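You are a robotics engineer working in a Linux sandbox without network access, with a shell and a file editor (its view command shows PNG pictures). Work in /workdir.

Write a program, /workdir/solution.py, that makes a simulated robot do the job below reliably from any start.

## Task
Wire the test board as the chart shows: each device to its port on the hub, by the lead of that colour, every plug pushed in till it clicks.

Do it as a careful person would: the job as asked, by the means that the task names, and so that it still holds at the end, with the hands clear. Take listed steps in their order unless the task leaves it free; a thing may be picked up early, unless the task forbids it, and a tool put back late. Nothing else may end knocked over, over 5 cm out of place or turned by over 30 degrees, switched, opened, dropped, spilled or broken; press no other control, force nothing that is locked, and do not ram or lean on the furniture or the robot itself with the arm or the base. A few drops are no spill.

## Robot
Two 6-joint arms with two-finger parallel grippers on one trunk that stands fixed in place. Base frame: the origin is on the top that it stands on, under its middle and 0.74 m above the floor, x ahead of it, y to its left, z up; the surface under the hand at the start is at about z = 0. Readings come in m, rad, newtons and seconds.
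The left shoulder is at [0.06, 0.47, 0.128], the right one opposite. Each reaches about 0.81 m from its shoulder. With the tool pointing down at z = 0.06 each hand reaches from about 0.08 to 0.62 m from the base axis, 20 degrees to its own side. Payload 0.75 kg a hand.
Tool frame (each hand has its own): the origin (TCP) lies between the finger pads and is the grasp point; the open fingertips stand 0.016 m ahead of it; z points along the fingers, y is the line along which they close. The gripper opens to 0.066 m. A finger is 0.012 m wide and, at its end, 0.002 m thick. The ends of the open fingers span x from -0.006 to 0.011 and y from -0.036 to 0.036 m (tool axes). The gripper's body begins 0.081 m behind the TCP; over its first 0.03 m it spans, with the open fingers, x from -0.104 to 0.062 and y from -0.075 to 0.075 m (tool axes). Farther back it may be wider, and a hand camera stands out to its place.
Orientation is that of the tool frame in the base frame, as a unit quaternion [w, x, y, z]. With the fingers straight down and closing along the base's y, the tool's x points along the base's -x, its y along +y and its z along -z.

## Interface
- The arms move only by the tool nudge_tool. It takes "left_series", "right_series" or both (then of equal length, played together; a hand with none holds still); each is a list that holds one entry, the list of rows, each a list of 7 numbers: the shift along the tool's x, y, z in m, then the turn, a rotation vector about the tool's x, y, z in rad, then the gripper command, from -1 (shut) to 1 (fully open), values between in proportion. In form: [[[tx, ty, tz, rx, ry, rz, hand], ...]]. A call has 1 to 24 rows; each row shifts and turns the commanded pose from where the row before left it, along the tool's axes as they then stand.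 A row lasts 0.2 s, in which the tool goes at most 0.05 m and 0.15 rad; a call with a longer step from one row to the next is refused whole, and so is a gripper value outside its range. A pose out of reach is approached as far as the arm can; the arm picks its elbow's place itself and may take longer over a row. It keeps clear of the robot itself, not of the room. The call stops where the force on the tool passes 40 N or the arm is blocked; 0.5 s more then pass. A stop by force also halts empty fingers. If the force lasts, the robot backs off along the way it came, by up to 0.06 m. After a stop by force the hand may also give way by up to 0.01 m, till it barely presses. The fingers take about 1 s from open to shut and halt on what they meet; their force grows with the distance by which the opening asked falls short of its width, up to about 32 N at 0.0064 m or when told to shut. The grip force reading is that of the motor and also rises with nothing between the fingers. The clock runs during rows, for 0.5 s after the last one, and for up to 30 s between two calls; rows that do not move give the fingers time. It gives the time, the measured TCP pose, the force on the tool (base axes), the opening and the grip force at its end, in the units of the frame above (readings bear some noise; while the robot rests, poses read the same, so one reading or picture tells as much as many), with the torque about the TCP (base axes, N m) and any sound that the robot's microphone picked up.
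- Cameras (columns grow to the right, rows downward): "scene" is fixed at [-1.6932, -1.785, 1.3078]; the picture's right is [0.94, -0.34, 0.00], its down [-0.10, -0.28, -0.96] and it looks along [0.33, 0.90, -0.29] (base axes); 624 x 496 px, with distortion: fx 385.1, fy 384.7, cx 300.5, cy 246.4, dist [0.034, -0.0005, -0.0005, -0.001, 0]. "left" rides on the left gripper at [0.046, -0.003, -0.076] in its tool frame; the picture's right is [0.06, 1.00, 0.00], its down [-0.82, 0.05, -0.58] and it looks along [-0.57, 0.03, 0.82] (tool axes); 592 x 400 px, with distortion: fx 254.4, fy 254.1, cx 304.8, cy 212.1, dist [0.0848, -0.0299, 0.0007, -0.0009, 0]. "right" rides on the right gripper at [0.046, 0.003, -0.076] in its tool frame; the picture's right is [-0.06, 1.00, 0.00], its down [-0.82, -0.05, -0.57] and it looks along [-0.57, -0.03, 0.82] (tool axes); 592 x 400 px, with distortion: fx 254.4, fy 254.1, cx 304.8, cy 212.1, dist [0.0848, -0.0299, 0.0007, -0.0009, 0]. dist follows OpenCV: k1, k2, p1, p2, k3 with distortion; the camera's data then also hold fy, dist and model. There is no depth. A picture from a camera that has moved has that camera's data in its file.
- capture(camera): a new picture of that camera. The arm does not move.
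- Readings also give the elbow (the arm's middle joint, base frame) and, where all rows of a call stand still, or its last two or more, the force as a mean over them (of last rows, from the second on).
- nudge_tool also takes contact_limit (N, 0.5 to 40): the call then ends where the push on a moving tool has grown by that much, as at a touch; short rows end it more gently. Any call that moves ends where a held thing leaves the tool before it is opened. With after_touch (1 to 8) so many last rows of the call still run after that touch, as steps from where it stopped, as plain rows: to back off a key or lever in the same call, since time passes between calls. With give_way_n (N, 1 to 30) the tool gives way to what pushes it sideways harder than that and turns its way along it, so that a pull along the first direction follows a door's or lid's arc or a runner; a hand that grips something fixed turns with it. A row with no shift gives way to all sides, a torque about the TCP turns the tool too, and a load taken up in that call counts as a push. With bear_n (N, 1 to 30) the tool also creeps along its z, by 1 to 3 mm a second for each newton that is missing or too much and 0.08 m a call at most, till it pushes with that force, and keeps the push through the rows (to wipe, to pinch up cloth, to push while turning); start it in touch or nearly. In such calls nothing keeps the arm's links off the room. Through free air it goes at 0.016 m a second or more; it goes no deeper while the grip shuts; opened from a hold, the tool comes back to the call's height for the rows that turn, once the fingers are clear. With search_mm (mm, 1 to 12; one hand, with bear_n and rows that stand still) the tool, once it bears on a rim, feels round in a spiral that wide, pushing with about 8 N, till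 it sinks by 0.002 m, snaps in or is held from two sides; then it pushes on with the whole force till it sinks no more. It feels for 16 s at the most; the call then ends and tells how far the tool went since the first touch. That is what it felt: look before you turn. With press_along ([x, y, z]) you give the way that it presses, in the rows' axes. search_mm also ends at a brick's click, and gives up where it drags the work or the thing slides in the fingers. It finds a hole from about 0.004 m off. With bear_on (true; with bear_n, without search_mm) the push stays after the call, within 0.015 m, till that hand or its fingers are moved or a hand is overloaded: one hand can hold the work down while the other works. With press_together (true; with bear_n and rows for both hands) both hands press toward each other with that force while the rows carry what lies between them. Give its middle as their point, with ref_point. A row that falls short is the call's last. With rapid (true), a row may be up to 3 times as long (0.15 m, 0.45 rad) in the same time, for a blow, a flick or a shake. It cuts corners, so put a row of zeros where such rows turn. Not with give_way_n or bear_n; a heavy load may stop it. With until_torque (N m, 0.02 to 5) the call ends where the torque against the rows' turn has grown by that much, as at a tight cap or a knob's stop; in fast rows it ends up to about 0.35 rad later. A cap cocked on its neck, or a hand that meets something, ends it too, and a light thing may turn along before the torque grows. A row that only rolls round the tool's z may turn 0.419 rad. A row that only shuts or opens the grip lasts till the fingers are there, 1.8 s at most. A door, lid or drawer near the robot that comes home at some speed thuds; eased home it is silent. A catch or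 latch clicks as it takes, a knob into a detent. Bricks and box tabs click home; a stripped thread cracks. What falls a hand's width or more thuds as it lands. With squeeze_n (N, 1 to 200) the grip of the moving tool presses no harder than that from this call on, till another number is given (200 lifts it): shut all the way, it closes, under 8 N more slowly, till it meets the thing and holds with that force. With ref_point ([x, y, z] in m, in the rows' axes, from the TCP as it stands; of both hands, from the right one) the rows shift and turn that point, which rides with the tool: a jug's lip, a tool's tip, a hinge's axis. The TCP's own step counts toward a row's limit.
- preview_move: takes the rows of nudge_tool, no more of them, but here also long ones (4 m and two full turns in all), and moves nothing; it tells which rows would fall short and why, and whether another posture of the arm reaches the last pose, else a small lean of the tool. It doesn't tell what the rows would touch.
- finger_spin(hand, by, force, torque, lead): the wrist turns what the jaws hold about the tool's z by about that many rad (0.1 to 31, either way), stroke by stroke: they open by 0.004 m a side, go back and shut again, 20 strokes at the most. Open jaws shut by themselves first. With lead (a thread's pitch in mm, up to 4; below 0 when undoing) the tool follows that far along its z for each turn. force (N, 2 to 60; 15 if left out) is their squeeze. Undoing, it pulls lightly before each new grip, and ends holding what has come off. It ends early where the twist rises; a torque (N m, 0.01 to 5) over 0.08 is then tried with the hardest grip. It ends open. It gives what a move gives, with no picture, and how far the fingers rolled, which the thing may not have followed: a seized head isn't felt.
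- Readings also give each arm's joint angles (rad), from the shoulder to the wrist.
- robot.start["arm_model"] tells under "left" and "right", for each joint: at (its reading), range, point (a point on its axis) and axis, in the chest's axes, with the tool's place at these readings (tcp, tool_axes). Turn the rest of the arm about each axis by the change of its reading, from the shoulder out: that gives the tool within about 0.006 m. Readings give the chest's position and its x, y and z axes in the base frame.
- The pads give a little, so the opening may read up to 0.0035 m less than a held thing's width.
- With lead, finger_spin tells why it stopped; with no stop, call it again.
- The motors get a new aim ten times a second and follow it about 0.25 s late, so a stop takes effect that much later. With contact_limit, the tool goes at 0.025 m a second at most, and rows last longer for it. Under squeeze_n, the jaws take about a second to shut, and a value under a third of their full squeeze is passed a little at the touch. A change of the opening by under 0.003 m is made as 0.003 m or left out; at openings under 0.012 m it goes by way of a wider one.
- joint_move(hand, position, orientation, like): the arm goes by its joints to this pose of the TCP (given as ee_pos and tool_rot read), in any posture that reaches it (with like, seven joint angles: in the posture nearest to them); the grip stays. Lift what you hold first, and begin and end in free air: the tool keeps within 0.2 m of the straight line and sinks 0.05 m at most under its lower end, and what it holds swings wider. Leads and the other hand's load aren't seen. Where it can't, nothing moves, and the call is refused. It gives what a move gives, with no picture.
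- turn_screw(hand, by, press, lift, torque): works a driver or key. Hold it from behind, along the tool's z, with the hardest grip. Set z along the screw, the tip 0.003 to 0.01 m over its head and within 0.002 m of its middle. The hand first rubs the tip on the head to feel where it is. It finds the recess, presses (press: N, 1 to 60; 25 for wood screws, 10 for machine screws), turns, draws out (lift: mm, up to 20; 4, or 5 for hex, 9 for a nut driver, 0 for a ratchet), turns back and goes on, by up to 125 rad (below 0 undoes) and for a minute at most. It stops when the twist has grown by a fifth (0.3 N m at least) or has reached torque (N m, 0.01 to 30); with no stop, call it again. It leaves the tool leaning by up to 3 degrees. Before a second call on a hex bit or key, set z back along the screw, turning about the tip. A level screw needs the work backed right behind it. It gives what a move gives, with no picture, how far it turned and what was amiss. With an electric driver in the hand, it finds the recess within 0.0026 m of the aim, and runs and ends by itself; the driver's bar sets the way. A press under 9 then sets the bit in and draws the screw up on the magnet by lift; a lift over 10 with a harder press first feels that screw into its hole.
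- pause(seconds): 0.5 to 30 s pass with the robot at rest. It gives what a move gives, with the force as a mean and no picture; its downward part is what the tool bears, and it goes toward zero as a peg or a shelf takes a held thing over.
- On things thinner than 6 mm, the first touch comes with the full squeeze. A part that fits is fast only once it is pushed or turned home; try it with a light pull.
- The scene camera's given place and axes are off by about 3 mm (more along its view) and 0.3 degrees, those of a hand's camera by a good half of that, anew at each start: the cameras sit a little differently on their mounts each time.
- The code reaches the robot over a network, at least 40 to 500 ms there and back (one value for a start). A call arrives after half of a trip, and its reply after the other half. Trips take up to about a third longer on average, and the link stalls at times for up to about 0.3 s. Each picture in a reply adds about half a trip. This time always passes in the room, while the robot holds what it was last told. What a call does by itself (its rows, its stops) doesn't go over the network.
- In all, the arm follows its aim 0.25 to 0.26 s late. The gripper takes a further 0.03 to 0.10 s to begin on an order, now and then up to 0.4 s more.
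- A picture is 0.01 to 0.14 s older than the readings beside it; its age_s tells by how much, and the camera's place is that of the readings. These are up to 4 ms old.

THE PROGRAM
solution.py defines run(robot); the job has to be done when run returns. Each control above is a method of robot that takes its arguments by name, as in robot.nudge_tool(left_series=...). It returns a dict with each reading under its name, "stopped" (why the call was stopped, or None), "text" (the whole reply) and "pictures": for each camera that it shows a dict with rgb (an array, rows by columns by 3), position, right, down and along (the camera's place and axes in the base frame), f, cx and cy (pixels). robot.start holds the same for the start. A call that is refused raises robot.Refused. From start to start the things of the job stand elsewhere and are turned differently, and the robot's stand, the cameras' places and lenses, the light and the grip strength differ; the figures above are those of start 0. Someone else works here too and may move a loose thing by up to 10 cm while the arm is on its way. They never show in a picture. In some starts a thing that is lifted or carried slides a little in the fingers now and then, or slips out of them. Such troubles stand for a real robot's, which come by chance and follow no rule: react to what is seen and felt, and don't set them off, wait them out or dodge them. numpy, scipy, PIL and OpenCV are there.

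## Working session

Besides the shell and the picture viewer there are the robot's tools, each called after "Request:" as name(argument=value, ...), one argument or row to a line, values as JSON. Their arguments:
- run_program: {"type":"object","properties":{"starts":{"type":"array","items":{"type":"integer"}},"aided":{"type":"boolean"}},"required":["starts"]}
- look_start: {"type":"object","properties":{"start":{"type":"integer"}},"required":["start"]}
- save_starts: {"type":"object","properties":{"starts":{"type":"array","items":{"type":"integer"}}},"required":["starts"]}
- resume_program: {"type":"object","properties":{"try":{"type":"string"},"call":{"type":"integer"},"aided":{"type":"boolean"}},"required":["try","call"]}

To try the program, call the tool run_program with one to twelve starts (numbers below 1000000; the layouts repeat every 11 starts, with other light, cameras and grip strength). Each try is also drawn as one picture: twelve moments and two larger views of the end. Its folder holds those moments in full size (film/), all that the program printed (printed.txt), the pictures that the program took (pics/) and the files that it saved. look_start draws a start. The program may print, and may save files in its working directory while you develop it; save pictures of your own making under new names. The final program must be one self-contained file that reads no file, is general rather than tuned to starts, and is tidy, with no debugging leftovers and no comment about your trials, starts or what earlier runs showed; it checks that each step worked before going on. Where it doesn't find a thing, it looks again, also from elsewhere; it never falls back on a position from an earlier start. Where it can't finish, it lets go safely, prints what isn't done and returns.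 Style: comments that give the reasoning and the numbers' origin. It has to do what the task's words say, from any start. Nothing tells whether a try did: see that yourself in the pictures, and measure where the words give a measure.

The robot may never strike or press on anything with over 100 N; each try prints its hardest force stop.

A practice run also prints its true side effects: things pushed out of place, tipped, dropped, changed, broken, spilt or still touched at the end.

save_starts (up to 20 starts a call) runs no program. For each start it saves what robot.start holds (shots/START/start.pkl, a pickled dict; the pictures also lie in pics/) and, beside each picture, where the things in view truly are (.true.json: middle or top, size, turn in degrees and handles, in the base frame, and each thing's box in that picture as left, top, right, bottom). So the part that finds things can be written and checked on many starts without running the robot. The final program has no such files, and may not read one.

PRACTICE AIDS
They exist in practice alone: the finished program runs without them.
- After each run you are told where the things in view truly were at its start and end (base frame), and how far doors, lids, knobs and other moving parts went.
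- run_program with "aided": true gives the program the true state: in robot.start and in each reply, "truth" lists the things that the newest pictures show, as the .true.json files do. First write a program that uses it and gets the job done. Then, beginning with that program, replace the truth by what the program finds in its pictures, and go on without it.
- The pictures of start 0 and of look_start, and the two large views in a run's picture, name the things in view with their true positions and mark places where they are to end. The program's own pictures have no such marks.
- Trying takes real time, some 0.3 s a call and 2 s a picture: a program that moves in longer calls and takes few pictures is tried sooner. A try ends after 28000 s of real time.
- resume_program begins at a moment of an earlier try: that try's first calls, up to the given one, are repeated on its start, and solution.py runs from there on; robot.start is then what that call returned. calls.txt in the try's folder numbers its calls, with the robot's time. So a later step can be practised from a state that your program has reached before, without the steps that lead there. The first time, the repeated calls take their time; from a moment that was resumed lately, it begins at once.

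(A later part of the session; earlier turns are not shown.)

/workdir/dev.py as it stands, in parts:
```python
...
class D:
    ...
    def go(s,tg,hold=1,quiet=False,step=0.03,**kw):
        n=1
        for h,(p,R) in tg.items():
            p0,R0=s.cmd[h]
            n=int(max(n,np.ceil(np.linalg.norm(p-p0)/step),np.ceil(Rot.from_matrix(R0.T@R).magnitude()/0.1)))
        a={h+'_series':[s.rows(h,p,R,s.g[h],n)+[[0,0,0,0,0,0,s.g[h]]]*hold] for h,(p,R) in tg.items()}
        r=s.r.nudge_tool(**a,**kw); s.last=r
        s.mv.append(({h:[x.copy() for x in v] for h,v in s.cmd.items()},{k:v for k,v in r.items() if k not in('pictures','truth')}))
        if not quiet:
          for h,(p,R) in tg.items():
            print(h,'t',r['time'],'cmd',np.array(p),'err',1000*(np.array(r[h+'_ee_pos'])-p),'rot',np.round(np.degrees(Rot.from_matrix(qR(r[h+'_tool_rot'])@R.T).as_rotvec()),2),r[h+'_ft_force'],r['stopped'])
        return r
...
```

```bash
cd /workdir; cat > cam.py <<'EOF'
import numpy as np, cv2, pickle
from scipy.spatial.transform import Rotation as Rot
np.set_printoptions(precision=4, suppress=True, linewidth=170)
def qR(q): return Rot.from_quat([q[1],q[2],q[3],q[0]]).as_matrix()
def ortho(M):
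    u,_,v=np.linalg.svd(M); return u@v
class Cam:
    def __init__(s,pic):
        s.rgb=pic['rgb']; s.p=np.array(pic['position'],float)
        s.R=ortho(np.array([pic['right'],pic['down'],pic['along']]).T)
        s.K=np.array([[pic['f'],0,pic['cx']],[0,pic['fy'],pic['cy']],[0,0,1.]]); s.d=np.array(pic['dist'],float)
    def pc(s,c):
        x=c[...,0]/c[...,2]; y=c[...,1]/c[...,2]; r2=np.minimum(x*x+y*y,2.6); k1,k2,p1,p2,k3=s.d
        k=1+r2*(k1+r2*(k2+r2*k3))
        xd=x*k+2*p1*x*y+p2*(r2+2*x*x); yd=y*k+p1*(r2+2*y*y)+2*p2*x*y
        return np.stack([s.K[0,0]*xd+s.K[0,2],s.K[1,1]*yd+s.K[1,2]],-1)
    def proj(s,P): return s.pc((np.asarray(P)-s.p)@s.R)
    def norm(s,uv): return cv2.undistortPointsIter(np.asarray(uv,float).reshape(-1,1,2),s.K,s.d,None,None,(3,30,1e-9)).reshape(-1,2)
    def ray(s,uv):
        n=s.norm(uv); return np.c_[n,np.ones(len(n))]@s.R.T
    def sample(s,P,img=None):
        uv=s.proj(P).astype(np.float32)
        return cv2.remap(s.rgb if img is None else img,uv[...,0],uv[...,1],cv2.INTER_CUBIC)
def gam(im,g=0.65): return (255*(im/255.)**g).astype(np.uint8)
def sheet(ims,cols,fn):
    ims=list(ims); ims+=[ims[0]*0]*(-len(ims)%cols)
    cv2.imwrite(fn,np.vstack([np.hstack(ims[i:i+cols]) for i in range(0,len(ims),cols)])[...,::-1])
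EOF
cat > sfm.py <<'EOF'
from cam import *
from scipy.optimize import least_squares
from scipy.sparse import lil_matrix
L=pickle.load(open('runs/005_start0/log.pkl','rb'))['log']
C=[Cam(e['pic']) for e in L]
masks={}
for h in ('left','right'):
    mx=np.percentile([c.rgb.max(2) for c,e in zip(C,L) if e['hand']==h],85,axis=0)
    masks[h]=cv2.erode((mx>70).astype(np.uint8),np.ones((9,9)))
sift=cv2.SIFT_create(3000,contrastThreshold=0.03)
F=[]
for c,e in zip(C,L):
    g=cv2.cvtColor(gam(c.rgb,.8),cv2.COLOR_RGB2GRAY)
    k,d=sift.detectAndCompute(g,masks[e['hand']]); uv=np.array([p.pt for p in k])-0.25
    F.append((uv,d,c.norm(uv)))
par={}
def find(a):
    while par.setdefault(a,a)!=a: a=par[a]
    return a
bf=cv2.BFMatcher()
for i in range(len(C)):
  for j in range(i+1,len(C)):
    if np.linalg.norm(C[i].p-C[j].p)>0.17: continue
    m=[a for a,b in bf.knnMatch(F[i][1],F[j][1],k=2) if a.distance<0.65*b.distance]
    if len(m)<15: continue
    a=np.array([x.queryIdx for x in m]); b=np.array([x.trainIdx for x in m])
    E,ok=cv2.findEssentialMat(F[i][2][a],F[j][2][b],np.eye(3),cv2.RANSAC,0.999,0.8/254)
    if ok is None or ok.sum()<15: continue
    for x,y in zip(a[ok[:,0]>0],b[ok[:,0]>0]): par[find((i,x))]=find((j,y))
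T={}
for a in list(par): T.setdefault(find(a),[]).append(a)
T=[t for t in T.values() if len(t)>=3 and len({i for i,_ in t})==len(t)]
X=[];TT=[]
for t in T:
    A=np.zeros((3,3));b=np.zeros(3);ds=[]
    for i,k in t:
        d=C[i].R@np.r_[F[i][2][k],1]; d/=np.linalg.norm(d); M=np.eye(3)-np.outer(d,d); A+=M; b+=M@C[i].p; ds.append(d)
    x=np.linalg.solve(A,b)
    if np.min(np.array(ds)@np.array(ds).T)>np.cos(0.25): continue
    if max(np.linalg.norm(C[i].proj(x)-F[i][0][k]) for i,k in t)<35: X.append(x);TT.append(t)
X=np.array(X); print(len(X))
ci=np.array([i for t in TT for i,k in t]); pi=np.array([n for n,t in enumerate(TT) for _ in t]); uv=np.array([F[i][0][k] for t in TT for i,k in t])
P0=np.array([c.p for c in C]);R0=np.array([c.R for c in C]);n=len(C)
def un(v):
    c=v[:6*n].reshape(n,6); return P0+c[:,:3],Rot.from_rotvec(c[:,3:]).as_matrix()@R0,v[6*n:].reshape(-1,3),c
def res(v):
    P,R,X,c=un(v)
    r=C[0].pc(np.einsum('ni,nij->nj',X[pi]-P[ci],R[ci]))-uv
    return np.r_[r.ravel(),(c/np.array([.02]*3+[.2]*3)).ravel()]
S=lil_matrix((2*len(ci)+6*n,6*n+3*len(X)),dtype=int)
for k in range(2):
    for j in range(6): S[2*np.arange(len(ci))+k,6*ci+j]=1
    for j in range(3): S[2*np.arange(len(ci))+k,6*n+3*pi+j]=1
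S[2*len(ci)+np.arange(6*n),np.arange(6*n)]=1
v=np.r_[np.zeros(6*n),X.ravel()]
for loss,fs in(('linear',1),('soft_l1',1),('cauchy',0.6)):
    v=least_squares(res,v,jac_sparsity=S,x_scale='jac',loss=loss,f_scale=fs,max_nfev=60).x
    print(np.median(np.abs(res(v)[:2*len(ci)])))
P,R,X,c=un(v)
for i in range(n): print(i,L[i]['hand'],(ci==i).sum(),np.round(1000*c[i,:3],1),np.round(np.degrees(c[i,3:]),1))
pickle.dump((P,R,X,masks),open('sfm.pkl','wb'))
EOF
time python3 sfm.py
```

```text
1017
0.23415558753943344
0.11329291432463151
0.11326786666204214
0 left 27 [-0.7 -8.   0.8] [1.7 2.6 1.2]
1 left 32 [-3.8 -7.4 -1.3] [0.8 2.5 0.6]
2 left 37 [ 3.3 -5.2 -0.4] [ 1.6 -0.   3.5]
3 left 52 [-2.5 -5.4  0.7] [0.9 1.9 1.5]
4 left 89 [-0.1 -4.7 -3.5] [1.8 0.4 2.9]
5 left 30 [ 2.2 -2.6 -1.3] [1.6 2.2 0.7]
6 left 60 [ 2.4 -1.6 -1.5] [1.5 1.4 1.6]
7 left 40 [ 5.3 -0.9  0.1] [1.4 0.2 2.3]
8 left 35 [-0.1 -3.5  1.7] [1.3 2.2 1.1]
9 left 118 [ 2.6 -1.1 -3.1] [1.5 0.8 2.4]
10 left 24 [ 1.4 -0.1 -0.9] [1.8 1.9 0.5]
11 left 52 [ 2.6 -0.4  0.2] [1.8 1.3 1.7]
12 left 50 [ 5.1 -0.4  0.6] [ 1.9 -0.   2.6]
13 left 17 [ 0.7 -1.8  2.8] [1.4 1.8 1.2]
14 left 138 [ 3.5  0.4 -0.9] [1.6 0.6 2.3]
15 left 50 [3.5 1.4 1. ] [1.8 1.7 0.8]
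16 left 156 [2.4 2.3 0.4] [1.8 1.2 1.6]
17 left 125 [4.8 1.4 1.3] [1.6 0.2 2.4]
18 left 47 [1.3 1.  2.3] [1.2 1.7 1.2]
19 left 97 [3.8 1.4 0.3] [1.6 0.8 2.1]
20 left 85 [3.8 1.6 1.6] [2.  1.6 0.8]
21 left 152 [3.3 2.5 1.4] [1.8 1.3 1.5]
22 left 159 [4.1 2.6 1.7] [1.7 0.6 2.3]
23 left 70 [1.3 1.7 3.4] [1.8 1.9 1. ]
24 left 267 [ 4.5  4.  -0.3] [1.6 0.7 2.2]
25 left 107 [4.1 1.8 2.8] [2.2 1.7 0.7]
26 left 158 [4.4 1.8 0.9] [1.9 1.3 1.6]
27 left 141 [4.8 3.1 1.7] [1.7 0.7 2.2]
28 left 85 [1.9 1.1 3.3] [1.9 1.6 1.1]
29 left 282 [5. 4. 0.] [1.7 1.  2.1]
30 right 12 [ 0.8 -0.1 -0.2] [-0.9 -0.7 -1.7]
31 right 35 [0.3 0.7 0.9] [-0.4 -0.5 -1.3]
32 right 30 [-0.4  1.7  1.7] [ 0.2 -1.  -0.9]
33 right 17 [-2.4  0.7  0.1] [-0.7 -0.1 -1. ]
34 right 73 [-0.4  1.7  0.2] [ 0.3 -1.4 -1.1]
35 right 44 [-1.   0.5 -1.1] [-0.9 -0.5 -1.6]
36 right 83 [-1.9  0.4  0.8] [-0.1 -0.5 -1.2]
37 right 93 [-0.8  1.5  1.1] [ 0.5 -1.1 -0.8]
38 right 45 [-3.2  0.8 -0.1] [-0.8 -0.  -1.1]
39 right 132 [-2.7  1.8  0.3] [ 0.2 -0.4 -1.1]
40 right 58 [-1.5 -0.  -2.5] [-0.7 -1.  -1.7]
41 right 142 [-1.7  0.1 -0.4] [-0.1 -0.8 -1.3]
42 right 101 [-2.1  0.6  1.8] [ 0.7 -0.9 -0.9]
43 right 64 [-4.2  0.2 -0.2] [-0.8 -0.2 -1.2]
44 right 127 [-0.9 -0.5  0.5] [ 0.6 -1.6 -1.1]
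45 right 61 [-2.6 -1.3 -3.2] [-0.6 -0.8 -1.6]
46 right 92 [-1.4 -1.1 -0. ] [-0.1 -1.2 -1.6]
47 right 74 [-3.6  1.4  0.5] [ 0.2 -0.4 -1. ]
48 right 61 [-2.6 -1.  -0.4] [-0.6 -0.7 -1.5]
49 right 206 [-3.7  0.8  0.9] [ 0.4 -0.4 -1.2]
50 right 95 [-2.  -1.6 -1.7] [-0.6 -1.2 -2. ]
51 right 107 [-3.7 -0.6 -0.9] [-0.2 -0.7 -1.5]
52 right 131 [-2.2 -0.9  1.2] [ 0.6 -1.5 -1.3]
53 right 50 [-3.9 -0.9  0.8] [-0.6 -0.4 -1.6]
54 right 152 [-1.7 -1.4  0.7] [ 0.6 -1.7 -1.6]
55 right 103 [-2.7 -2.  -2.7] [-0.5 -1.5 -2.3]
56 right 118 [-3.4 -1.2 -0.3] [ 0.  -1.3 -1.9]
57 right 108 [-3.4 -1.   1.1] [ 0.5 -0.9 -1.4]
58 right 40 [-4.4 -1.3 -1.1] [-0.5 -1.2 -2. ]
59 right 195 [-3.6 -0.9  0.5] [ 0.7 -1.  -1.5]
real	1m6.335s
user	1m17.941s
sys	0m1.814s
```

```bash
cd /workdir; cat > ortho.py <<'EOF'
from cam import *
L=pickle.load(open('runs/005_start0/log.pkl','rb'))['log']
C=[Cam(e['pic']) for e in L]
P,R,X,masks=pickle.load(open('sfm.pkl','rb'))
for c,p,r in zip(C,P,R): c.p=p;c.R=r
m=(X[:,0]>0.35)&(X[:,0]<0.45)&(X[:,2]<0.07)
Y=X[m]; rng=np.random.default_rng(0); best=None
for _ in range(20000):
    a=Y[rng.choice(len(Y),3,replace=False)]; n=np.cross(a[1]-a[0],a[2]-a[0]); n/=np.linalg.norm(n)+1e-12
    if abs(n[0])<.98: continue
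    k=np.abs((Y-a[0])@n)<0.0005
    if best is None or k.sum()>best.sum(): best=k
Z=Y[best]; o=Z.mean(0); n=np.linalg.svd(Z-o)[2][2]; n*=np.sign(n[0]); print(best.sum(),len(Y),o,n,Z.min(0),Z.max(0))
ey=np.cross([0,0,1],n); ey/=np.linalg.norm(ey); ez=np.cross(n,ey); B=np.c_[n,ey,ez]
Q=(X-o)@B
im=np.full((700,1400,3),255,np.uint8)
for q in Q:
    cv2.circle(im,(int(700-q[1]*1800),int(250-q[0]*1800)),1,(0,0,0),-1)
    cv2.circle(im,(int(700+q[0]*3000),int(550-q[2]*3000)),1,(0,0,255),-1)
cv2.imwrite('v/b.png',im)
ys=np.arange(0.37,-0.37,-0.00025); zs=np.arange(0.05,-0.07,-0.00025)
G=o+ys[None,:,None]*ey+zs[:,None,None]*ez
acc=np.zeros(G.shape);W=np.zeros(G.shape[:2])
for c,e in zip(C,L):
    w=c.sample(G,masks[e['hand']].astype(np.float32)).clip(0,1)*(np.linalg.norm(G-c.p,axis=2)/0.15)**-8*(((G-c.p)@c.R)[...,2]>0.05)
    acc+=c.sample(G)*w[...,None];W+=w
O=gam((acc/(W[...,None]+1e-9)).clip(0,255)); 
cv2.imwrite('v/a.png',np.vstack([O[:,:1480],O[:,1480:2960]])[...,::-1]); cv2.imwrite('ortho.png',O[...,::-1])
pickle.dump((o,B),open('plane.pkl','wb'))
EOF
python3 ortho.py
```

```text
12 83 [ 0.3535 -0.0209  0.0616] [ 0.9995  0.0148 -0.0267] [ 0.3516 -0.1184  0.0031] [0.3555 0.0812 0.0688]
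```

View /workdir/v/a.png

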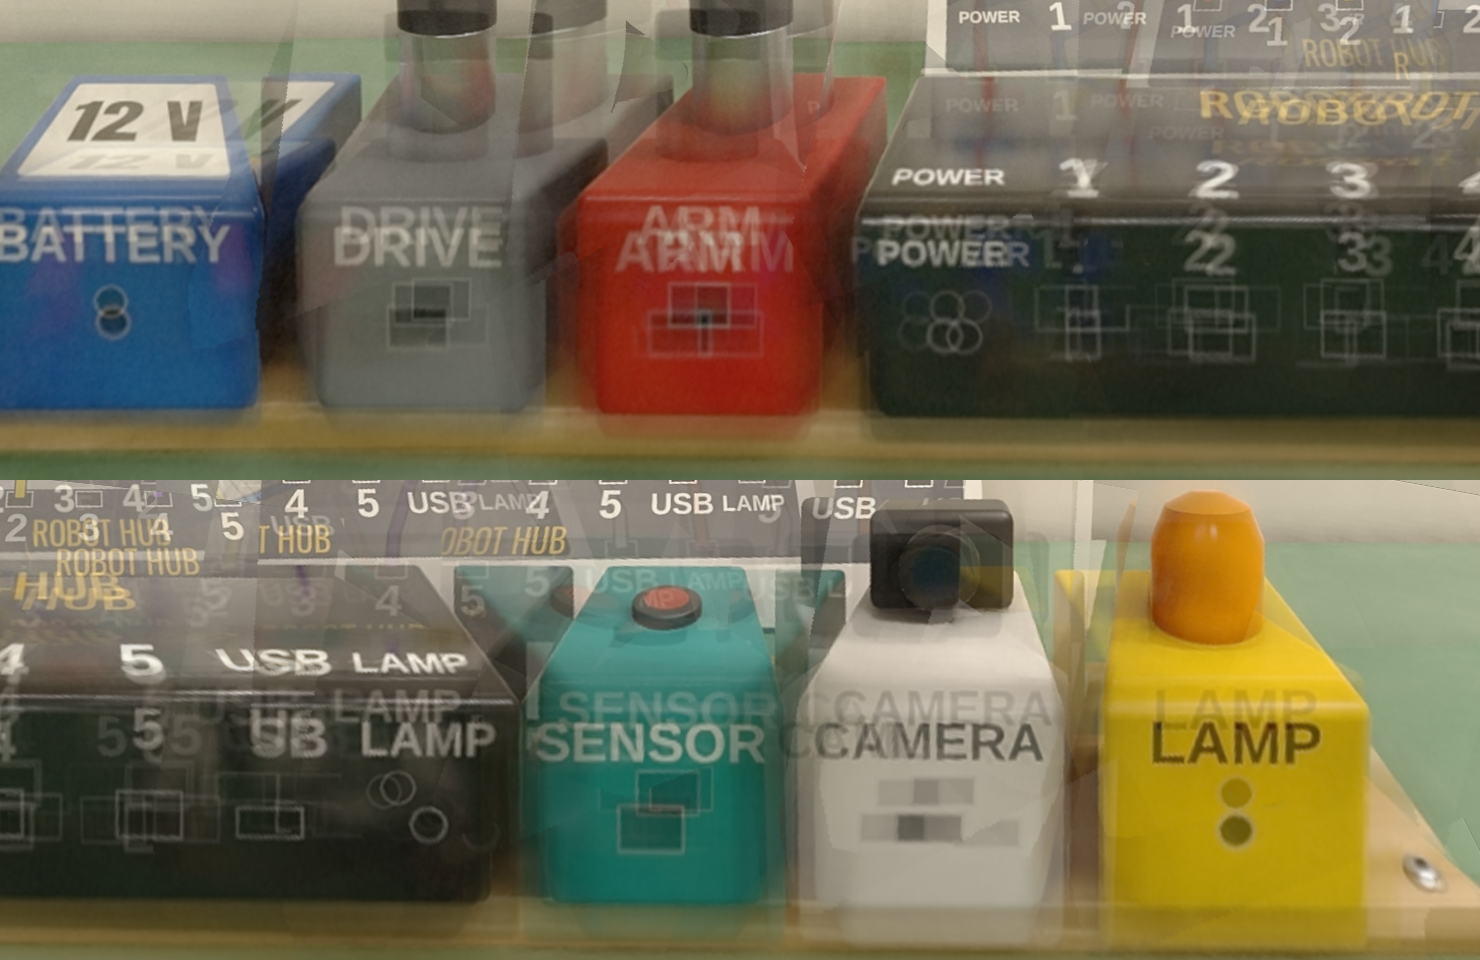

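View /workdir/v/b.png

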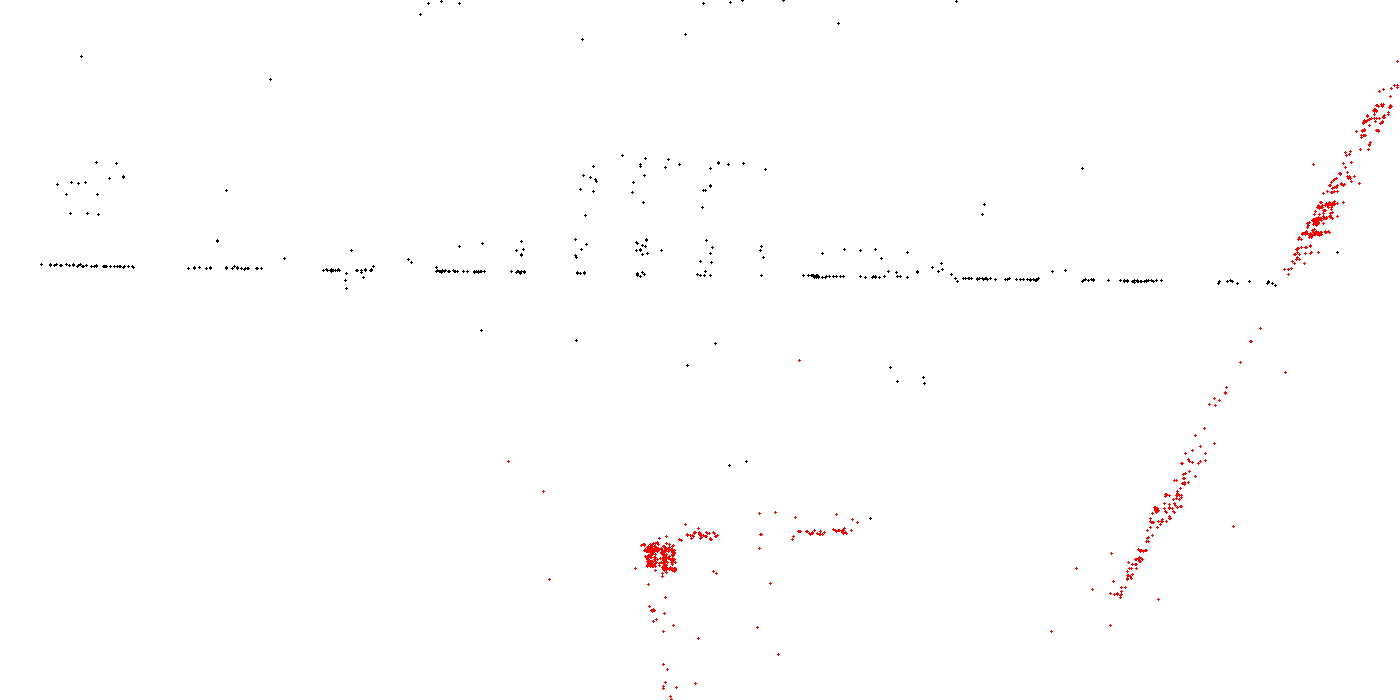

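```bash
cd /workdir; sed -i 's/(X\[:,0\]>0.35)&(X\[:,0\]<0.45)/(X[:,0]>0.30)\&(X[:,0]<0.40)/; s/zs=np.arange(0.05,-0.07,-0.00025)/zs=np.arange(0.03,-0.07,-0.00025)/' ortho.py; python3 ortho.py
```

```text
279 419 [0.3397 0.0249 0.0589] [ 0.9999  0.0007 -0.0101] [ 0.339  -0.339   0.0348] [0.3405 0.3448 0.0663]
```

View /workdir/v/a.png

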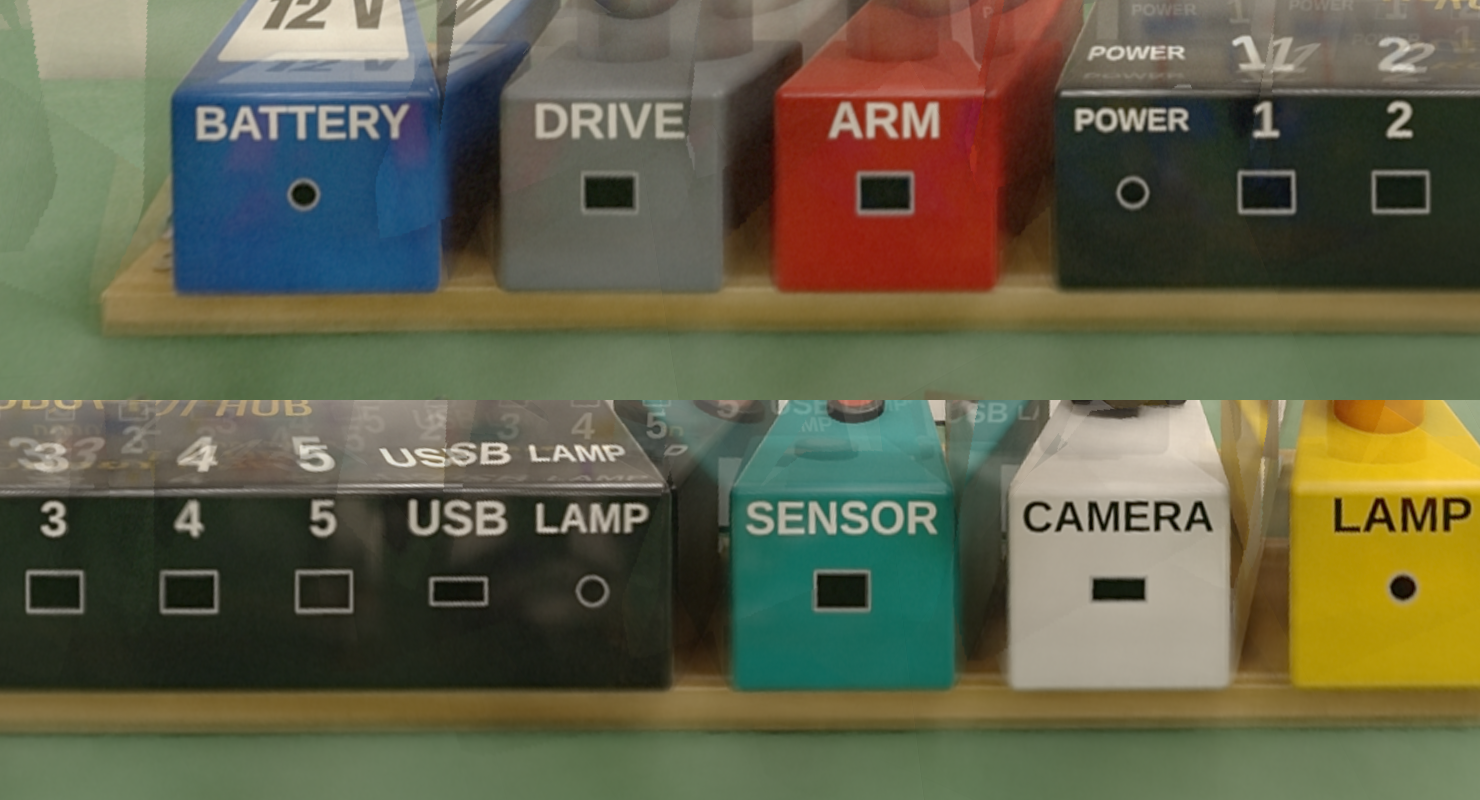

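```bash
cd /workdir; cat > kin.py <<'EOF'
from cam import *
def fk(m,q,chest=np.array([0,0,.128])):
    R=np.eye(3);t=np.zeros(3);ax=[];pt=[]
    for j in (0,1,3,4,5,6):
        a=np.array(m['axis'][j],float);a/=np.linalg.norm(a);p=np.array(m['point'][j])
        ax.append(R@a);pt.append(R@p+t+chest)
        Rj=Rot.from_rotvec(a*(q[j]-m['at'][j])).as_matrix()
        t=R@(p-Rj@p)+t;R=R@Rj
    return R@np.array(m['tcp'])+t+chest,R@ortho(np.array(m['tool_axes']).T),np.array(ax),np.array(pt)
EOF
cat > k1.py <<'EOF'
from kin import *
D=pickle.load(open('runs/005_start0/log.pkl','rb'));L=D['log']
C=[Cam(e['pic']) for e in L]
P,R,X,masks=pickle.load(open('sfm.pkl','rb'))
for h in ('left','right'):
    m=D['start']['arm_model'][h]; A=[];b=[];prev=None;Q=[]
    for i,e in enumerate(L):
        if e['hand']!=h: continue
        q=np.array(e['last'][h+'_joint angles']); p,Rt,ax,pt=fk(m,q)
        Rr=qR(e['last'][h+'_tool_rot']); pr=np.array(e['last'][h+'_ee_pos'])
        if i%10==0: print(np.round(1000*(p-pr),1),np.degrees(Rot.from_matrix(Rt@Rr.T).as_rotvec()),Rr.T@(C[i].p-pr),Rot.from_matrix(Rr.T@C[i].R).as_rotvec(),q)
        J=np.vstack([np.cross(ax,C[i].p-pt).T,ax.T])
        y=np.r_[P[i]-C[i].p,Rot.from_matrix(R[i]@C[i].R.T).as_rotvec()]
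        cm=np.zeros((6,6));cm[:3,:3]=Rr;cm[3:,3:]=Rr
        g=np.eye(6);g[:3,3:]=np.cross(np.eye(3),C[i].p).T
        sc=np.r_[C[i].p,0,0,0][:,None]
        sg=np.sign(q-prev)[[0,1,3,4,5,6]] if prev is not None else np.zeros(6); prev=q
        coms=[(pt[1]+pt[2])/2,(pt[2]+pt[4])/2,pr-0.1*Rr[:,2]];ms=[1,1,1.]
        tau=np.array([sum(mm*ax[j]@np.cross(c-pt[j],[0,0,-9.8]) for k,(c,mm) in enumerate(zip(coms,ms)) if j<=(1,3,5)[k]) for j in range(6)])
        A.append(dict(J=J,cam=cm,base=g,sc=sc,back=J*sg,flex=J*tau,gain=J*q[[0,1,3,4,5,6]],sgt=J*np.sign(tau)));b.append(y)
    W=np.array([1000]*3+[150]*3)
    for keys in (['base','sc','cam'],['J','base','sc','cam'],['J','base','sc','cam','flex'],['J','base','sc','cam','back'],['J','base','sc','cam','flex','back'],['J','base','sc','cam','gain'],['J','base','sc','cam','flex','back','gain']):
        M=np.vstack([np.hstack([a[k] for k in keys])*W[:,None] for a in A[1:]]);y=np.concatenate([v*W for v in b[1:]])
        x=np.linalg.solve(M.T@M+np.eye(M.shape[1])*30,M.T@y); r=((y-M@x).reshape(-1,6)/W)
        print(h,keys,'rms mm',np.round(1000*r[:,:3].std(0),2),'deg',np.round(np.degrees(r[:,3:].std(0)),2)); 
        if len(keys)>=6:
            o=0
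            for k in keys: n=A[0][k].shape[1]; print('     ',k,np.round(1000*x[o:o+n],1)); o+=n
EOF
python3 k1.py
```

```text
[-0.3 -0.1 -0.5] [ 0.1571 -0.014   0.0242] [ 0.0469 -0.0037 -0.0763] [-0.4919 -0.4612  1.4594] [ 0.855 -0.552  0.     2.313 -0.11   1.229  0.998]
[ 0.2  0.1 -0.2] [ 0.0793 -0.0093  0.0469] [ 0.0463 -0.0035 -0.0764] [-0.4906 -0.4615  1.4603] [ 1.075 -0.195  0.     2.035 -0.04   1.105  0.695]
[-0.2 -0.5  0.3] [-0.0284 -0.1486  0.0427] [ 0.0471 -0.003  -0.0762] [-0.4924 -0.4624  1.4593] [ 1.288  0.288  0.     1.424 -0.175  1.349  1.388]
left ['base', 'sc', 'cam'] rms mm [1.11 1.49 0.78] deg [0.42 0.86 0.38]
left ['J', 'base', 'sc', 'cam'] rms mm [0.42 0.72 0.47] deg [0.18 0.15 0.26]
left ['J', 'base', 'sc', 'cam', 'flex'] rms mm [0.42 0.71 0.43] deg [0.19 0.14 0.26]
left ['J', 'base', 'sc', 'cam', 'back'] rms mm [0.42 0.7  0.46] deg [0.18 0.14 0.26]
left ['J', 'base', 'sc', 'cam', 'flex', 'back'] rms mm [0.41 0.68 0.43] deg [0.19 0.14 0.26]
      J [ -4.8 -20.3  10.   17.   44.7   4.7]
      base [11.3 -4.  -1.7  0.8  1.7 -0.7]
      sc [-17.7]
      cam [ 2.3 -0.9 -2.7 -3.9  3.3  5.4]
      flex [  0.    0.4  -0.   -5.4  -4.3 -15.7]
      back [ 0.2  0.2  0.4  0.2 -0.3  1.1]
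left ['J', 'base', 'sc', 'cam', 'gain'] rms mm [0.37 0.66 0.44] deg [0.2  0.15 0.25]
left ['J', 'base', 'sc', 'cam', 'flex', 'back', 'gain'] rms mm [0.39 0.62 0.41] deg [0.2  0.14 0.23]
      J [-8.8 -7.  22.1 14.6 55.3 -8.2]
      base [11.8 -5.9 -3.   3.2  3.7  2.9]
      sc [-15.6]
      cam [ 1.9 -1.4 -2.6 -1.6  2.8 -8.1]
      flex [  0.   -3.    0.9 -11.   -6.2 -14.3]
      back [-0.  -0.1  0.7  1.1  0.5  1.6]
      gain [  5.3  19.8  -6.2  -6.7 -10.   -0.8]
[-0.2 -0.  -0.3] [-0.0848  0.1107 -0.092 ] [ 0.0458  0.0025 -0.0752] [-0.4671 -0.4991  1.5752] [ 0.929 -0.476  0.     2.255 -0.192  1.328  1.051]
[ 0.3 -0.5  0.4] [ 0.0754 -0.0222 -0.0469] [ 0.0463  0.0018 -0.0754] [-0.4698 -0.4976  1.5739] [ 1.148 -0.147  0.     1.974 -0.155  1.21   0.974]
[-0.1  0.3  0.3] [0.0879 0.0852 0.0629] [ 0.0459  0.0022 -0.0754] [-0.4686 -0.4955  1.574 ] [ 1.295  0.368  0.     1.302 -0.192  1.506  1.323]
right ['base', 'sc', 'cam'] rms mm [0.76 0.59 0.63] deg [0.23 0.31 0.37]
right ['J', 'base', 'sc', 'cam'] rms mm [0.3  0.29 0.53] deg [0.08 0.12 0.08]
right ['J', 'base', 'sc', 'cam', 'flex'] rms mm [0.3  0.28 0.53] deg [0.08 0.12 0.08]
right ['J', 'base', 'sc', 'cam', 'back'] rms mm [0.3  0.27 0.52] deg [0.09 0.12 0.08]
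right ['J', 'base', 'sc', 'cam', 'flex', 'back'] rms mm [0.3  0.26 0.52] deg [0.09 0.12 0.08]
      J [  4.7  -1.1  -0.4 -24.    8.   43. ]
      base [-1.7 -4.4  0.3 -1.6 -1.3  3.7]
      sc [-10.6]
      cam [-0.8  1.1  0.2  3.6  2.   0. ]
      flex [ 0.   0.   0.1  1.9 -4.8 -0. ]
      back [-0.1 -0.  -0.4  0.3 -0.5 -0.6]
right ['J', 'base', 'sc', 'cam', 'gain'] rms mm [0.27 0.32 0.52] deg [0.08 0.11 0.07]
right ['J', 'base', 'sc', 'cam', 'flex', 'back', 'gain'] rms mm [0.26 0.29 0.51] deg [0.08 0.11 0.06]
      J [  8.9   1.8   7.1 -22.    9.8  41.5]
      base [-3.9 -4.4  0.1 -0.7 -1.1  6.8]
      sc [-6.9]
      cam [-1.   1.1 -0.1  5.5  1.3  0.1]
      flex [ 0.  -0.2  0.2  3.2 -6.8 -2.2]
      back [ 0.2 -0.  -0.4 -0.1 -0.2 -0.8]
      gain [-6.  -2.7 -3.8  4.2 -4.   1.7]
```

```bash
cd /workdir; cat > geo.py <<'EOF'
from cam import *
from scipy.optimize import least_squares
L=pickle.load(open('runs/005_start0/log.pkl','rb'))['log']
C=[Cam(e['pic']) for e in L]
P,R,X,masks=pickle.load(open('sfm.pkl','rb')); o,B=pickle.load(open('plane.pkl','rb'))
org=o+B[:,1]*(0.37-1602.5*0.00025)+B[:,2]*(0.03-191.5*0.00025); sc=34/134.3/0.25
for c,p,r in zip(C,P,R): c.p=(p-org)@B*sc; c.R=B.T@r
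print(org)
pickle.dump([(c.p,c.R) for c in C],open('bposes.pkl','wb'))
X=(X-org)@B*sc
t=X[(X[:,0]>0.005)&(X[:,0]<0.08)&(np.abs(X[:,2]-0.025)<0.004)]; print(np.round(1000*t[np.argsort(t[:,0])][::6],1))
def comp(G,pw=6,sel=None):
    acc=np.zeros(G.shape);W=np.zeros(G.shape[:2])
    for i,(c,e) in enumerate(zip(C,L)):
        if sel and not sel(i): continue
        w=c.sample(G,masks[e['hand']].astype(np.float32)).clip(0,1)*(np.linalg.norm(G-c.p,axis=2)/0.15)**-pw*(((G-c.p)@c.R)[...,2]>0.05)
        acc+=c.sample(G)*w[...,None];W+=w
    return (acc/(W[...,None]+1e-9)).clip(0,255)
rows=[]
for ys in ((328,252,182,119,85,51,17),(-17,-51,-85,-119,-182,-252,-324)):
    r=[]
    for y in ys:
        a=np.arange(100,-101,-1)*1e-4; G=np.stack(np.broadcast_arrays(0,y/1000+a[None],a[:,None]),-1); im=comp(G); g=gam(im); g[100,::4]=255; g[::4,100]=255; r.append(g)
        gr=im.mean(2); h=gr[90:111].mean(0); v=gr[:,90:111].mean(1)
        dh=np.gradient(h);dv=np.gradient(v)
        print(y,'ridge',100-np.argmax(h[:100]),np.argmax(h[100:]),'|',100-np.argmax(v[:100]),np.argmax(v[100:]),' inner',100-np.argmin(dh[:100]),np.argmax(dh[100:]),100-np.argmin(dv[:100]),np.argmax(dv[100:]),'col',im[10:20,90:110].mean((0,1)).round(),im[97:104,97:104].mean((0,1)).round(),gr.max().round())
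    rows.append(np.hstack(r))
cv2.imwrite('v/a.png',np.vstack(rows)[...,::-1])
# profile of the wood edge, view by view
out=[]
for i,c in enumerate(C):
    y=np.clip(c.p[1],-0.3,0.3); y=min((252,182,70,0,-70,-182,-252,328,-324),key=lambda k:abs(k/1000-y))/1000
    zs=np.arange(0.035,-0.055,-0.0002); G=np.stack(np.broadcast_arrays(0,y+np.linspace(-.015,.015,20)[None],zs[:,None]),-1)
    pr=c.sample(G).astype(float).mean(1); m=c.sample(G,masks[L[i]['hand']].astype(np.float32)).mean(1)
    el=(c.p[2]+.037)/-c.p[0]
    rg=np.gradient(cv2.GaussianBlur(((pr[:,0]-pr[:,1])/(pr.sum(1)+10))[:,None],(1,0),sigmaX=.1,sigmaY=1.5)[:,0]); k=320+np.argmin(rg[320:])
    if m[k]>.99: out.append((el,zs[k],c.p[0],c.p[2],pr))
out.sort(key=lambda a:a[0])
cv2.imwrite('v/b.png',gam(np.hstack([np.repeat(np.repeat(a[4][:,None],24,1),2,0) for a in out]))[...,::-1])
A=np.array([a[:4] for a in out])
f=lambda v:(A[:,3]+(v[1]-A[:,3])*(0-A[:,2])/(v[0]-A[:,2])-A[:,1])*1000
r=least_squares(f,[0,-.037],loss='soft_l1',f_scale=.2);print(r.x*1000,np.round(r.fun,1),np.round(A[:,0],1))
EOF
python3 geo.py
```

```text
[ 0.3395 -0.0057  0.041 ]
[[  7.1 -21.9  24.7]
 [ 10.1  54.8  24.9]
 [ 12.8  84.1  24.7]
 [ 14.1 -49.2  28.3]
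 [ 15.3 -22.2  25.6]
 [ 16.5  48.4  26.4]
 [ 18.9  14.6  25.5]
 [ 29.8 329.7  25.7]
 [ 46.4 334.8  25.5]
 [ 49.6 317.2  25.6]
 [ 51.8  43.2  26.9]
 [ 58.2 324.8  25.8]
 [ 60.8  18.6  26.6]
 [ 63.5 -25.   25.8]]
328 ridge 45 26 | 28 41  inner 38 21 21 35 col [16. 43. 76.] [5. 7. 3.] 87.0
252 ridge 64 76 | 48 53  inner 60 72 40 41 col [58. 59. 49.] [7. 9. 4.] 89.0
182 ridge 65 72 | 47 53  inner 60 67 40 45 col [110.  14.   6.] [7. 8. 4.] 94.0
119 ridge 36 35 | 33 36  inner 31 31 28 31 col [15. 19. 14.] [5. 8. 5.] 97.0
85 ridge 70 67 | 48 50  inner 66 62 42 45 col [11. 16. 14.] [6. 7. 6.] 105.0
51 ridge 70 67 | 48 49  inner 66 63 44 44 col [10. 15. 10.] [6. 9. 5.] 99.0
17 ridge 71 66 | 49 49  inner 68 61 43 43 col [11. 17.  9.] [ 6. 10.  4.] 103.0
-17 ridge 72 66 | 49 49  inner 66 62 44 44 col [10. 15.  8.] [6. 8. 3.] 100.0
-51 ridge 69 68 | 50 48  inner 65 65 45 43 col [12. 14.  9.] [16. 15. 10.] 100.0
-85 ridge 70 69 | 33 30  inner 65 65 29 25 col [19. 20. 14.] [5. 6. 3.] 93.0
-119 ridge 37 34 | 37 33  inner 31 29 32 28 col [23. 23. 16.] [12. 12.  7.] 87.0
-182 ridge 67 70 | 53 46  inner 63 67 47 41 col [ 6. 70. 57.] [5. 8. 3.] 94.0
-252 ridge 80 81 | 47 35  inner 66 68 36 23 col [144. 134. 115.] [5. 8. 3.] 140.0
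-324 ridge 36 39 | 50 31  inner 30 32 41 21 col [151. 112.   1.] [8. 6. 2.] 104.0
[  4.0867 -38.8155] [-0.   0.5 -0.3  0.3 -0.8  0.6 -1.1 -0.1  0.4  0.5 -0.1  0.1  0.2  0.1 -0.3 -0.5 -0.9 -0.  -0.  -0.2  0.6  0.2 -0.1 -0.5  0.  -0.3 -0.1  0.1  1.3 -0.7 -1.8  0.   0.5
  0.   0.   0.1 -0.3 -0.4 -0.9 -0.   0.4  0.1  0.3  0.4 -0.8  0.2  0.2] [0.7 0.7 0.8 0.8 0.8 0.8 0.8 0.8 0.9 0.9 0.9 0.9 1.  1.1 1.1 1.2 1.2 1.2 1.2 1.2 1.2 1.2 1.2 1.2 1.2 1.2 1.2 1.2 1.2 1.2 1.2 1.2 1.3 1.3 1.3 1.3 1.4 1.5 1.5 1.5 1.5 1.5
 1.6 1.6 1.6 1.6 1.6]
```

View /workdir/v/a.png

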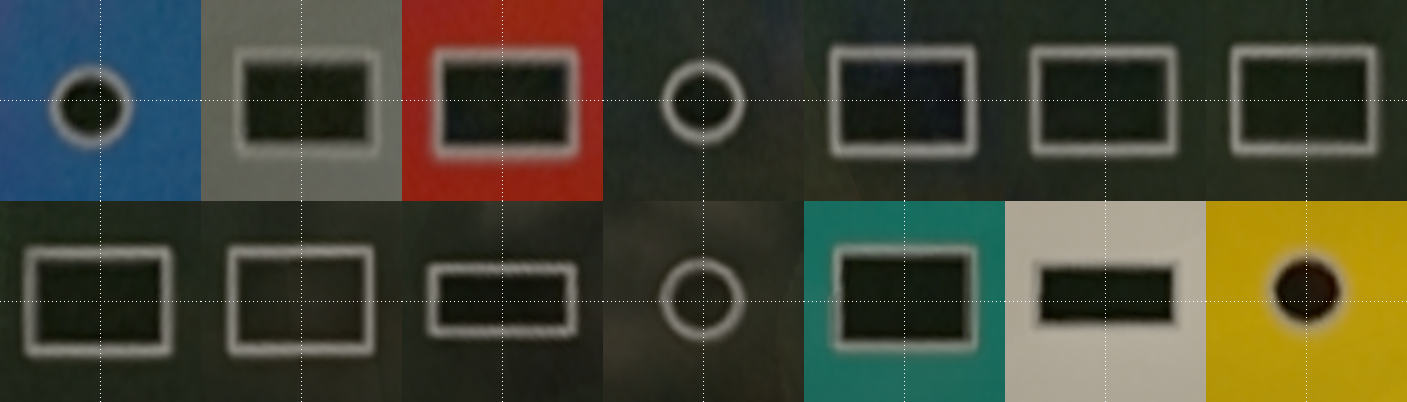

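View /workdir/v/b.png

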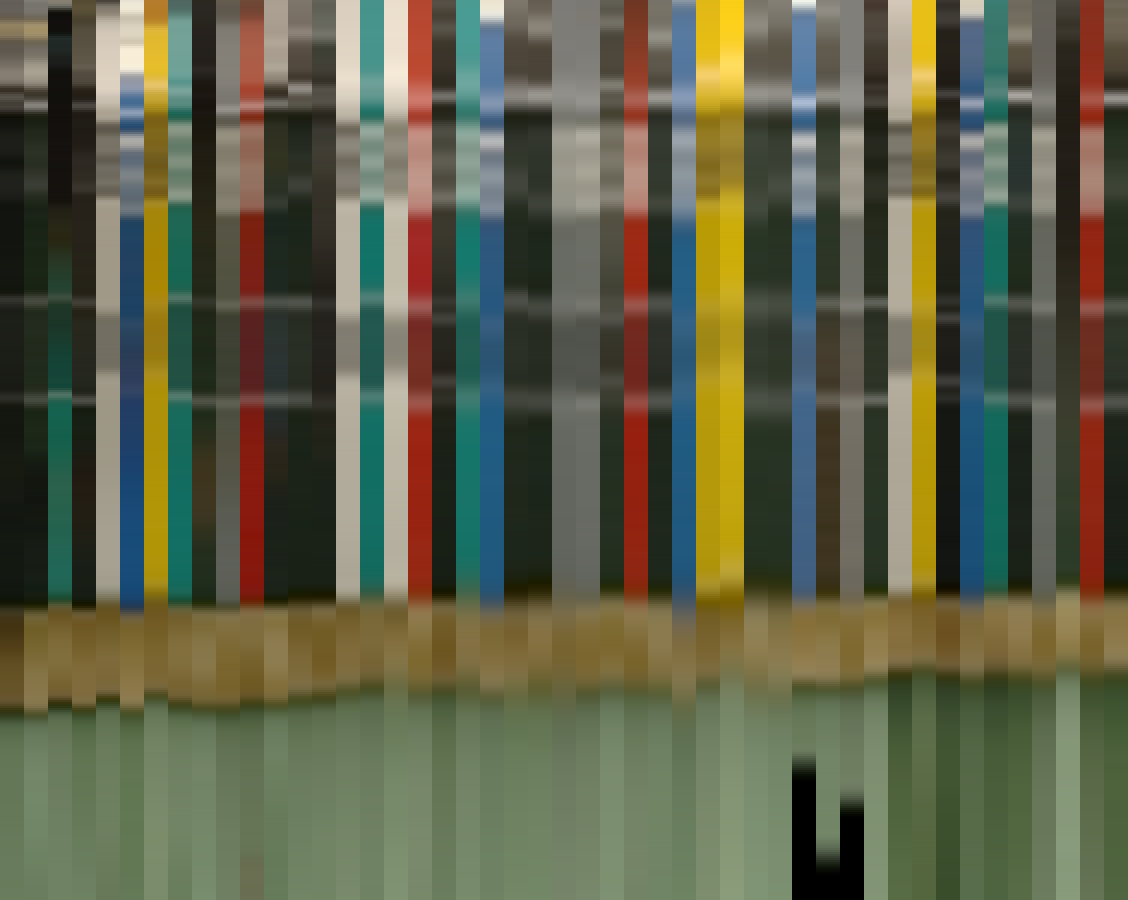

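```bash
cd /workdir; cat >> kin.py <<'EOF'
def ik(m,p,R,q):
    q=np.array(q,float)
    for _ in range(20):
        p0,R0,ax,pt=fk(m,q)
        J=np.vstack([np.cross(ax,p0-pt).T,ax.T]); e=np.r_[p-p0,Rot.from_matrix(R@R0.T).as_rotvec()]
        q[[0,1,3,4,5,6]]+=np.linalg.solve(J,e)
        if np.abs(e).max()<1e-7: break
    return q
EOF
cat > k2.py <<'EOF'
from kin import *
D=pickle.load(open('runs/005_start0/log.pkl','rb'))
I=[0,1,3,4,5,6]
for h in ('left','right'):
    m=D['start']['arm_model'][h]; prev=None; E=[];S=[]
    for cmd,r in D['mv']:
        qr=np.array(r[h+'_joint angles']); q=ik(m,np.array(r[h+'_ee_pos']),qR(r[h+'_tool_rot']),qr); qc=ik(m,*cmd[h],qr)
        if prev is not None and np.abs(qc-prev).max()>.01:
            E.append((qc-q)[I]*1000);S.append((qc-prev)[I]*1000)
            if h=='left' and len(E)<16: print(np.round(S[-1]),np.round(E[-1],1),np.round(1000*(q-qr)[I],1),r[h+'_ft_force'])
        prev=qc
    E=np.array(E);S=np.array(S)
    for j in range(6): print(h,j,'pos %.1f %.1f'%(E[S[:,j]>20,j].mean(),E[S[:,j]>20,j].std()),'neg %.1f %.1f'%(E[S[:,j]<-20,j].mean(),E[S[:,j]<-20,j].std()))
EOF
python3 k2.py
```

```text
[ -91. -268.  355. -115. -236.   65.] [-0.5  3.9  4.6 -6.6 -3.7 12.4] [-3.6 -1.4 -0.7  2.7 -0.2 -4.6] [2.3, -3.9, 2.5]
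[-321.  106.  203.  229. -606. -926.] [-6.6  9.5  8.3 -2.7 -7.7 -8.6] [-2.  -1.6 -0.8  0.9 -0.1 -0.9] [-0.6, -2.2, 3.9]
[  444.   359.   -63. -1035.   258.  1777.] [ 9.9  7.1 -6.8 -0.5  5.  11.1] [ 0.2  1.3 -0.4  0.4  1.3 -1.5] [-1.9, 4.5, 0.2]
[-323.   -6. -174.  614.  -56. -928.] [ -4.3  13.9 -10.7  -6.4   1.9  -0.3] [ 0.4 -1.6  0.4  0.7 -0.  -0.9] [-5.4, 3.6, -0.4]
[ 345. -305.  154. -508.  148.  494.] [14.9  4.5  1.6 -2.1 10.2  8.2] [ 1.5  0.4 -0.1  0.1  0.5  2.4] [4.0, -3.6, 1.4]
[  44.   19. -239.  668.  179.  -47.] [  7.4  11.2 -18.6   0.3   7.6   5.4] [-0.6 -1.2  0.7  0.5 -0.  -2.1] [-3.1, 3.5, -3.3]
[ -37.  206.   84. -376. -286.  279.] [-7.7  9.3  8.2 -3.6 -2.1  2.8] [-0.3  0.1  1.1 -1.5 -0.5  2.2] [-0.5, -0.8, 4.1]
[  65.  144.  104. -462. -115.  383.] [ 1.9 14.3  1.7  3.6 -1.6 -6.1] [ 0.1 -1.2  1.9 -2.1 -0.5  1.4] [0.9, -2.1, 2.6]
[-247.   81. -281.  676.  159. -719.] [-13.3  18.4 -16.7 -10.  -10.6   6.1] [-1.4 -1.  -0.   1.3  0.1 -0.1] [-14.8, 11.4, 8.4]
[ 218. -384.  275. -472. -158.   49.] [  0.6 -15.1   8.3   6.3   2.4 -15.7] [-0.9  1.2  0.6  0.4 -2.3 -0.9] [4.2, -4.9, 0.2]
[  43.  139. -354.  750.  359. -677.] [  7.7   5.4 -10.4   9.    2.   -3.7] [ 0.2 -1.   0.5  1.  -0.7 -0.9] [-2.4, 6.8, -2.7]
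[  43.  257.  -26. -472.  -67.  825.] [ 5.2  6.7 -8.1  2.2  2.4  5.7] [-0.3  0.5  0.5 -0.9 -0.4 -0.3] [-2.3, 6.5, -1.5]
[  40.   69.  165. -410. -216.  399.] [10.2  1.5 11.3  2.9  0.5  1. ] [-0.8  0.1 -1.3  1.8  0.  -1.2] [0.9, -0.9, 3.4]
[-205.  159. -397.  608.  359. -408.] [-31.1   4.5  -3.1  -7.4 -11.7  -2.7] [-0.8  0.6 -2.   0.8  1.7 -0.3] [-10.9, 6.4, 2.6]
[ 263. -266.  235. -473.  -42.  212.] [  4.6 -12.2   3.2   2.1   1.   -4.6] [-0.2  1.2 -1.4  1.   1.4 -0.1] [3.3, -6.9, 0.5]
left 0 pos 5.3 4.1 neg -7.4 8.6
left 1 pos 5.8 5.4 neg -10.8 10.3
left 2 pos 6.8 5.3 neg -9.1 5.2
left 3 pos 1.7 6.9 neg -0.1 4.2
left 4 pos -0.9 8.0 neg -3.7 4.5
left 5 pos 2.5 7.1 neg -3.6 7.2
right 0 pos 4.0 3.3 neg -7.9 4.6
right 1 pos 6.1 8.3 neg -8.8 11.8
right 2 pos 10.3 6.3 neg -3.3 11.4
right 3 pos -0.1 6.4 neg -4.0 5.1
right 4 pos -1.8 8.6 neg -4.8 6.4
right 5 pos -0.7 8.2 neg -5.6 8.1
```

```bash
cd /workdir; cat > f1.py <<'EOF'
from cam import *
L=pickle.load(open('runs/004_start0/log.pkl','rb'))
P,R,X,masks=pickle.load(open('sfm.pkl','rb'))
L5=pickle.load(open('runs/005_start0/log.pkl','rb'))['log']
op=np.mean([e['pic']['rgb'] for e in L5 if e['hand']=='right'],0)
cl=L[13]['pictures']['right']['rgb']; print(L[13]['last']['right_finger_gap'])
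out=[]
for im in (op,cl):
    g=cv2.resize(gam(np.ascontiguousarray(im),.45),None,fx=2,fy=2,interpolation=cv2.INTER_CUBIC)
    for x in range(0,592,50): cv2.line(g,(2*x,0),(2*x,800),(0,255,255),1); cv2.putText(g,str(x),(2*x+2,12),0,.4,(255,255,0))
    for y in range(0,400,50): cv2.line(g,(0,2*y),(1184,2*y),(0,255,255),1); cv2.putText(g,str(y),(2,2*y+12),0,.4,(255,255,0))
    out.append(g[200:])
sheet(out,1,'v/a.png')
EOF
python3 f1.py
```

```text
0.0148
```

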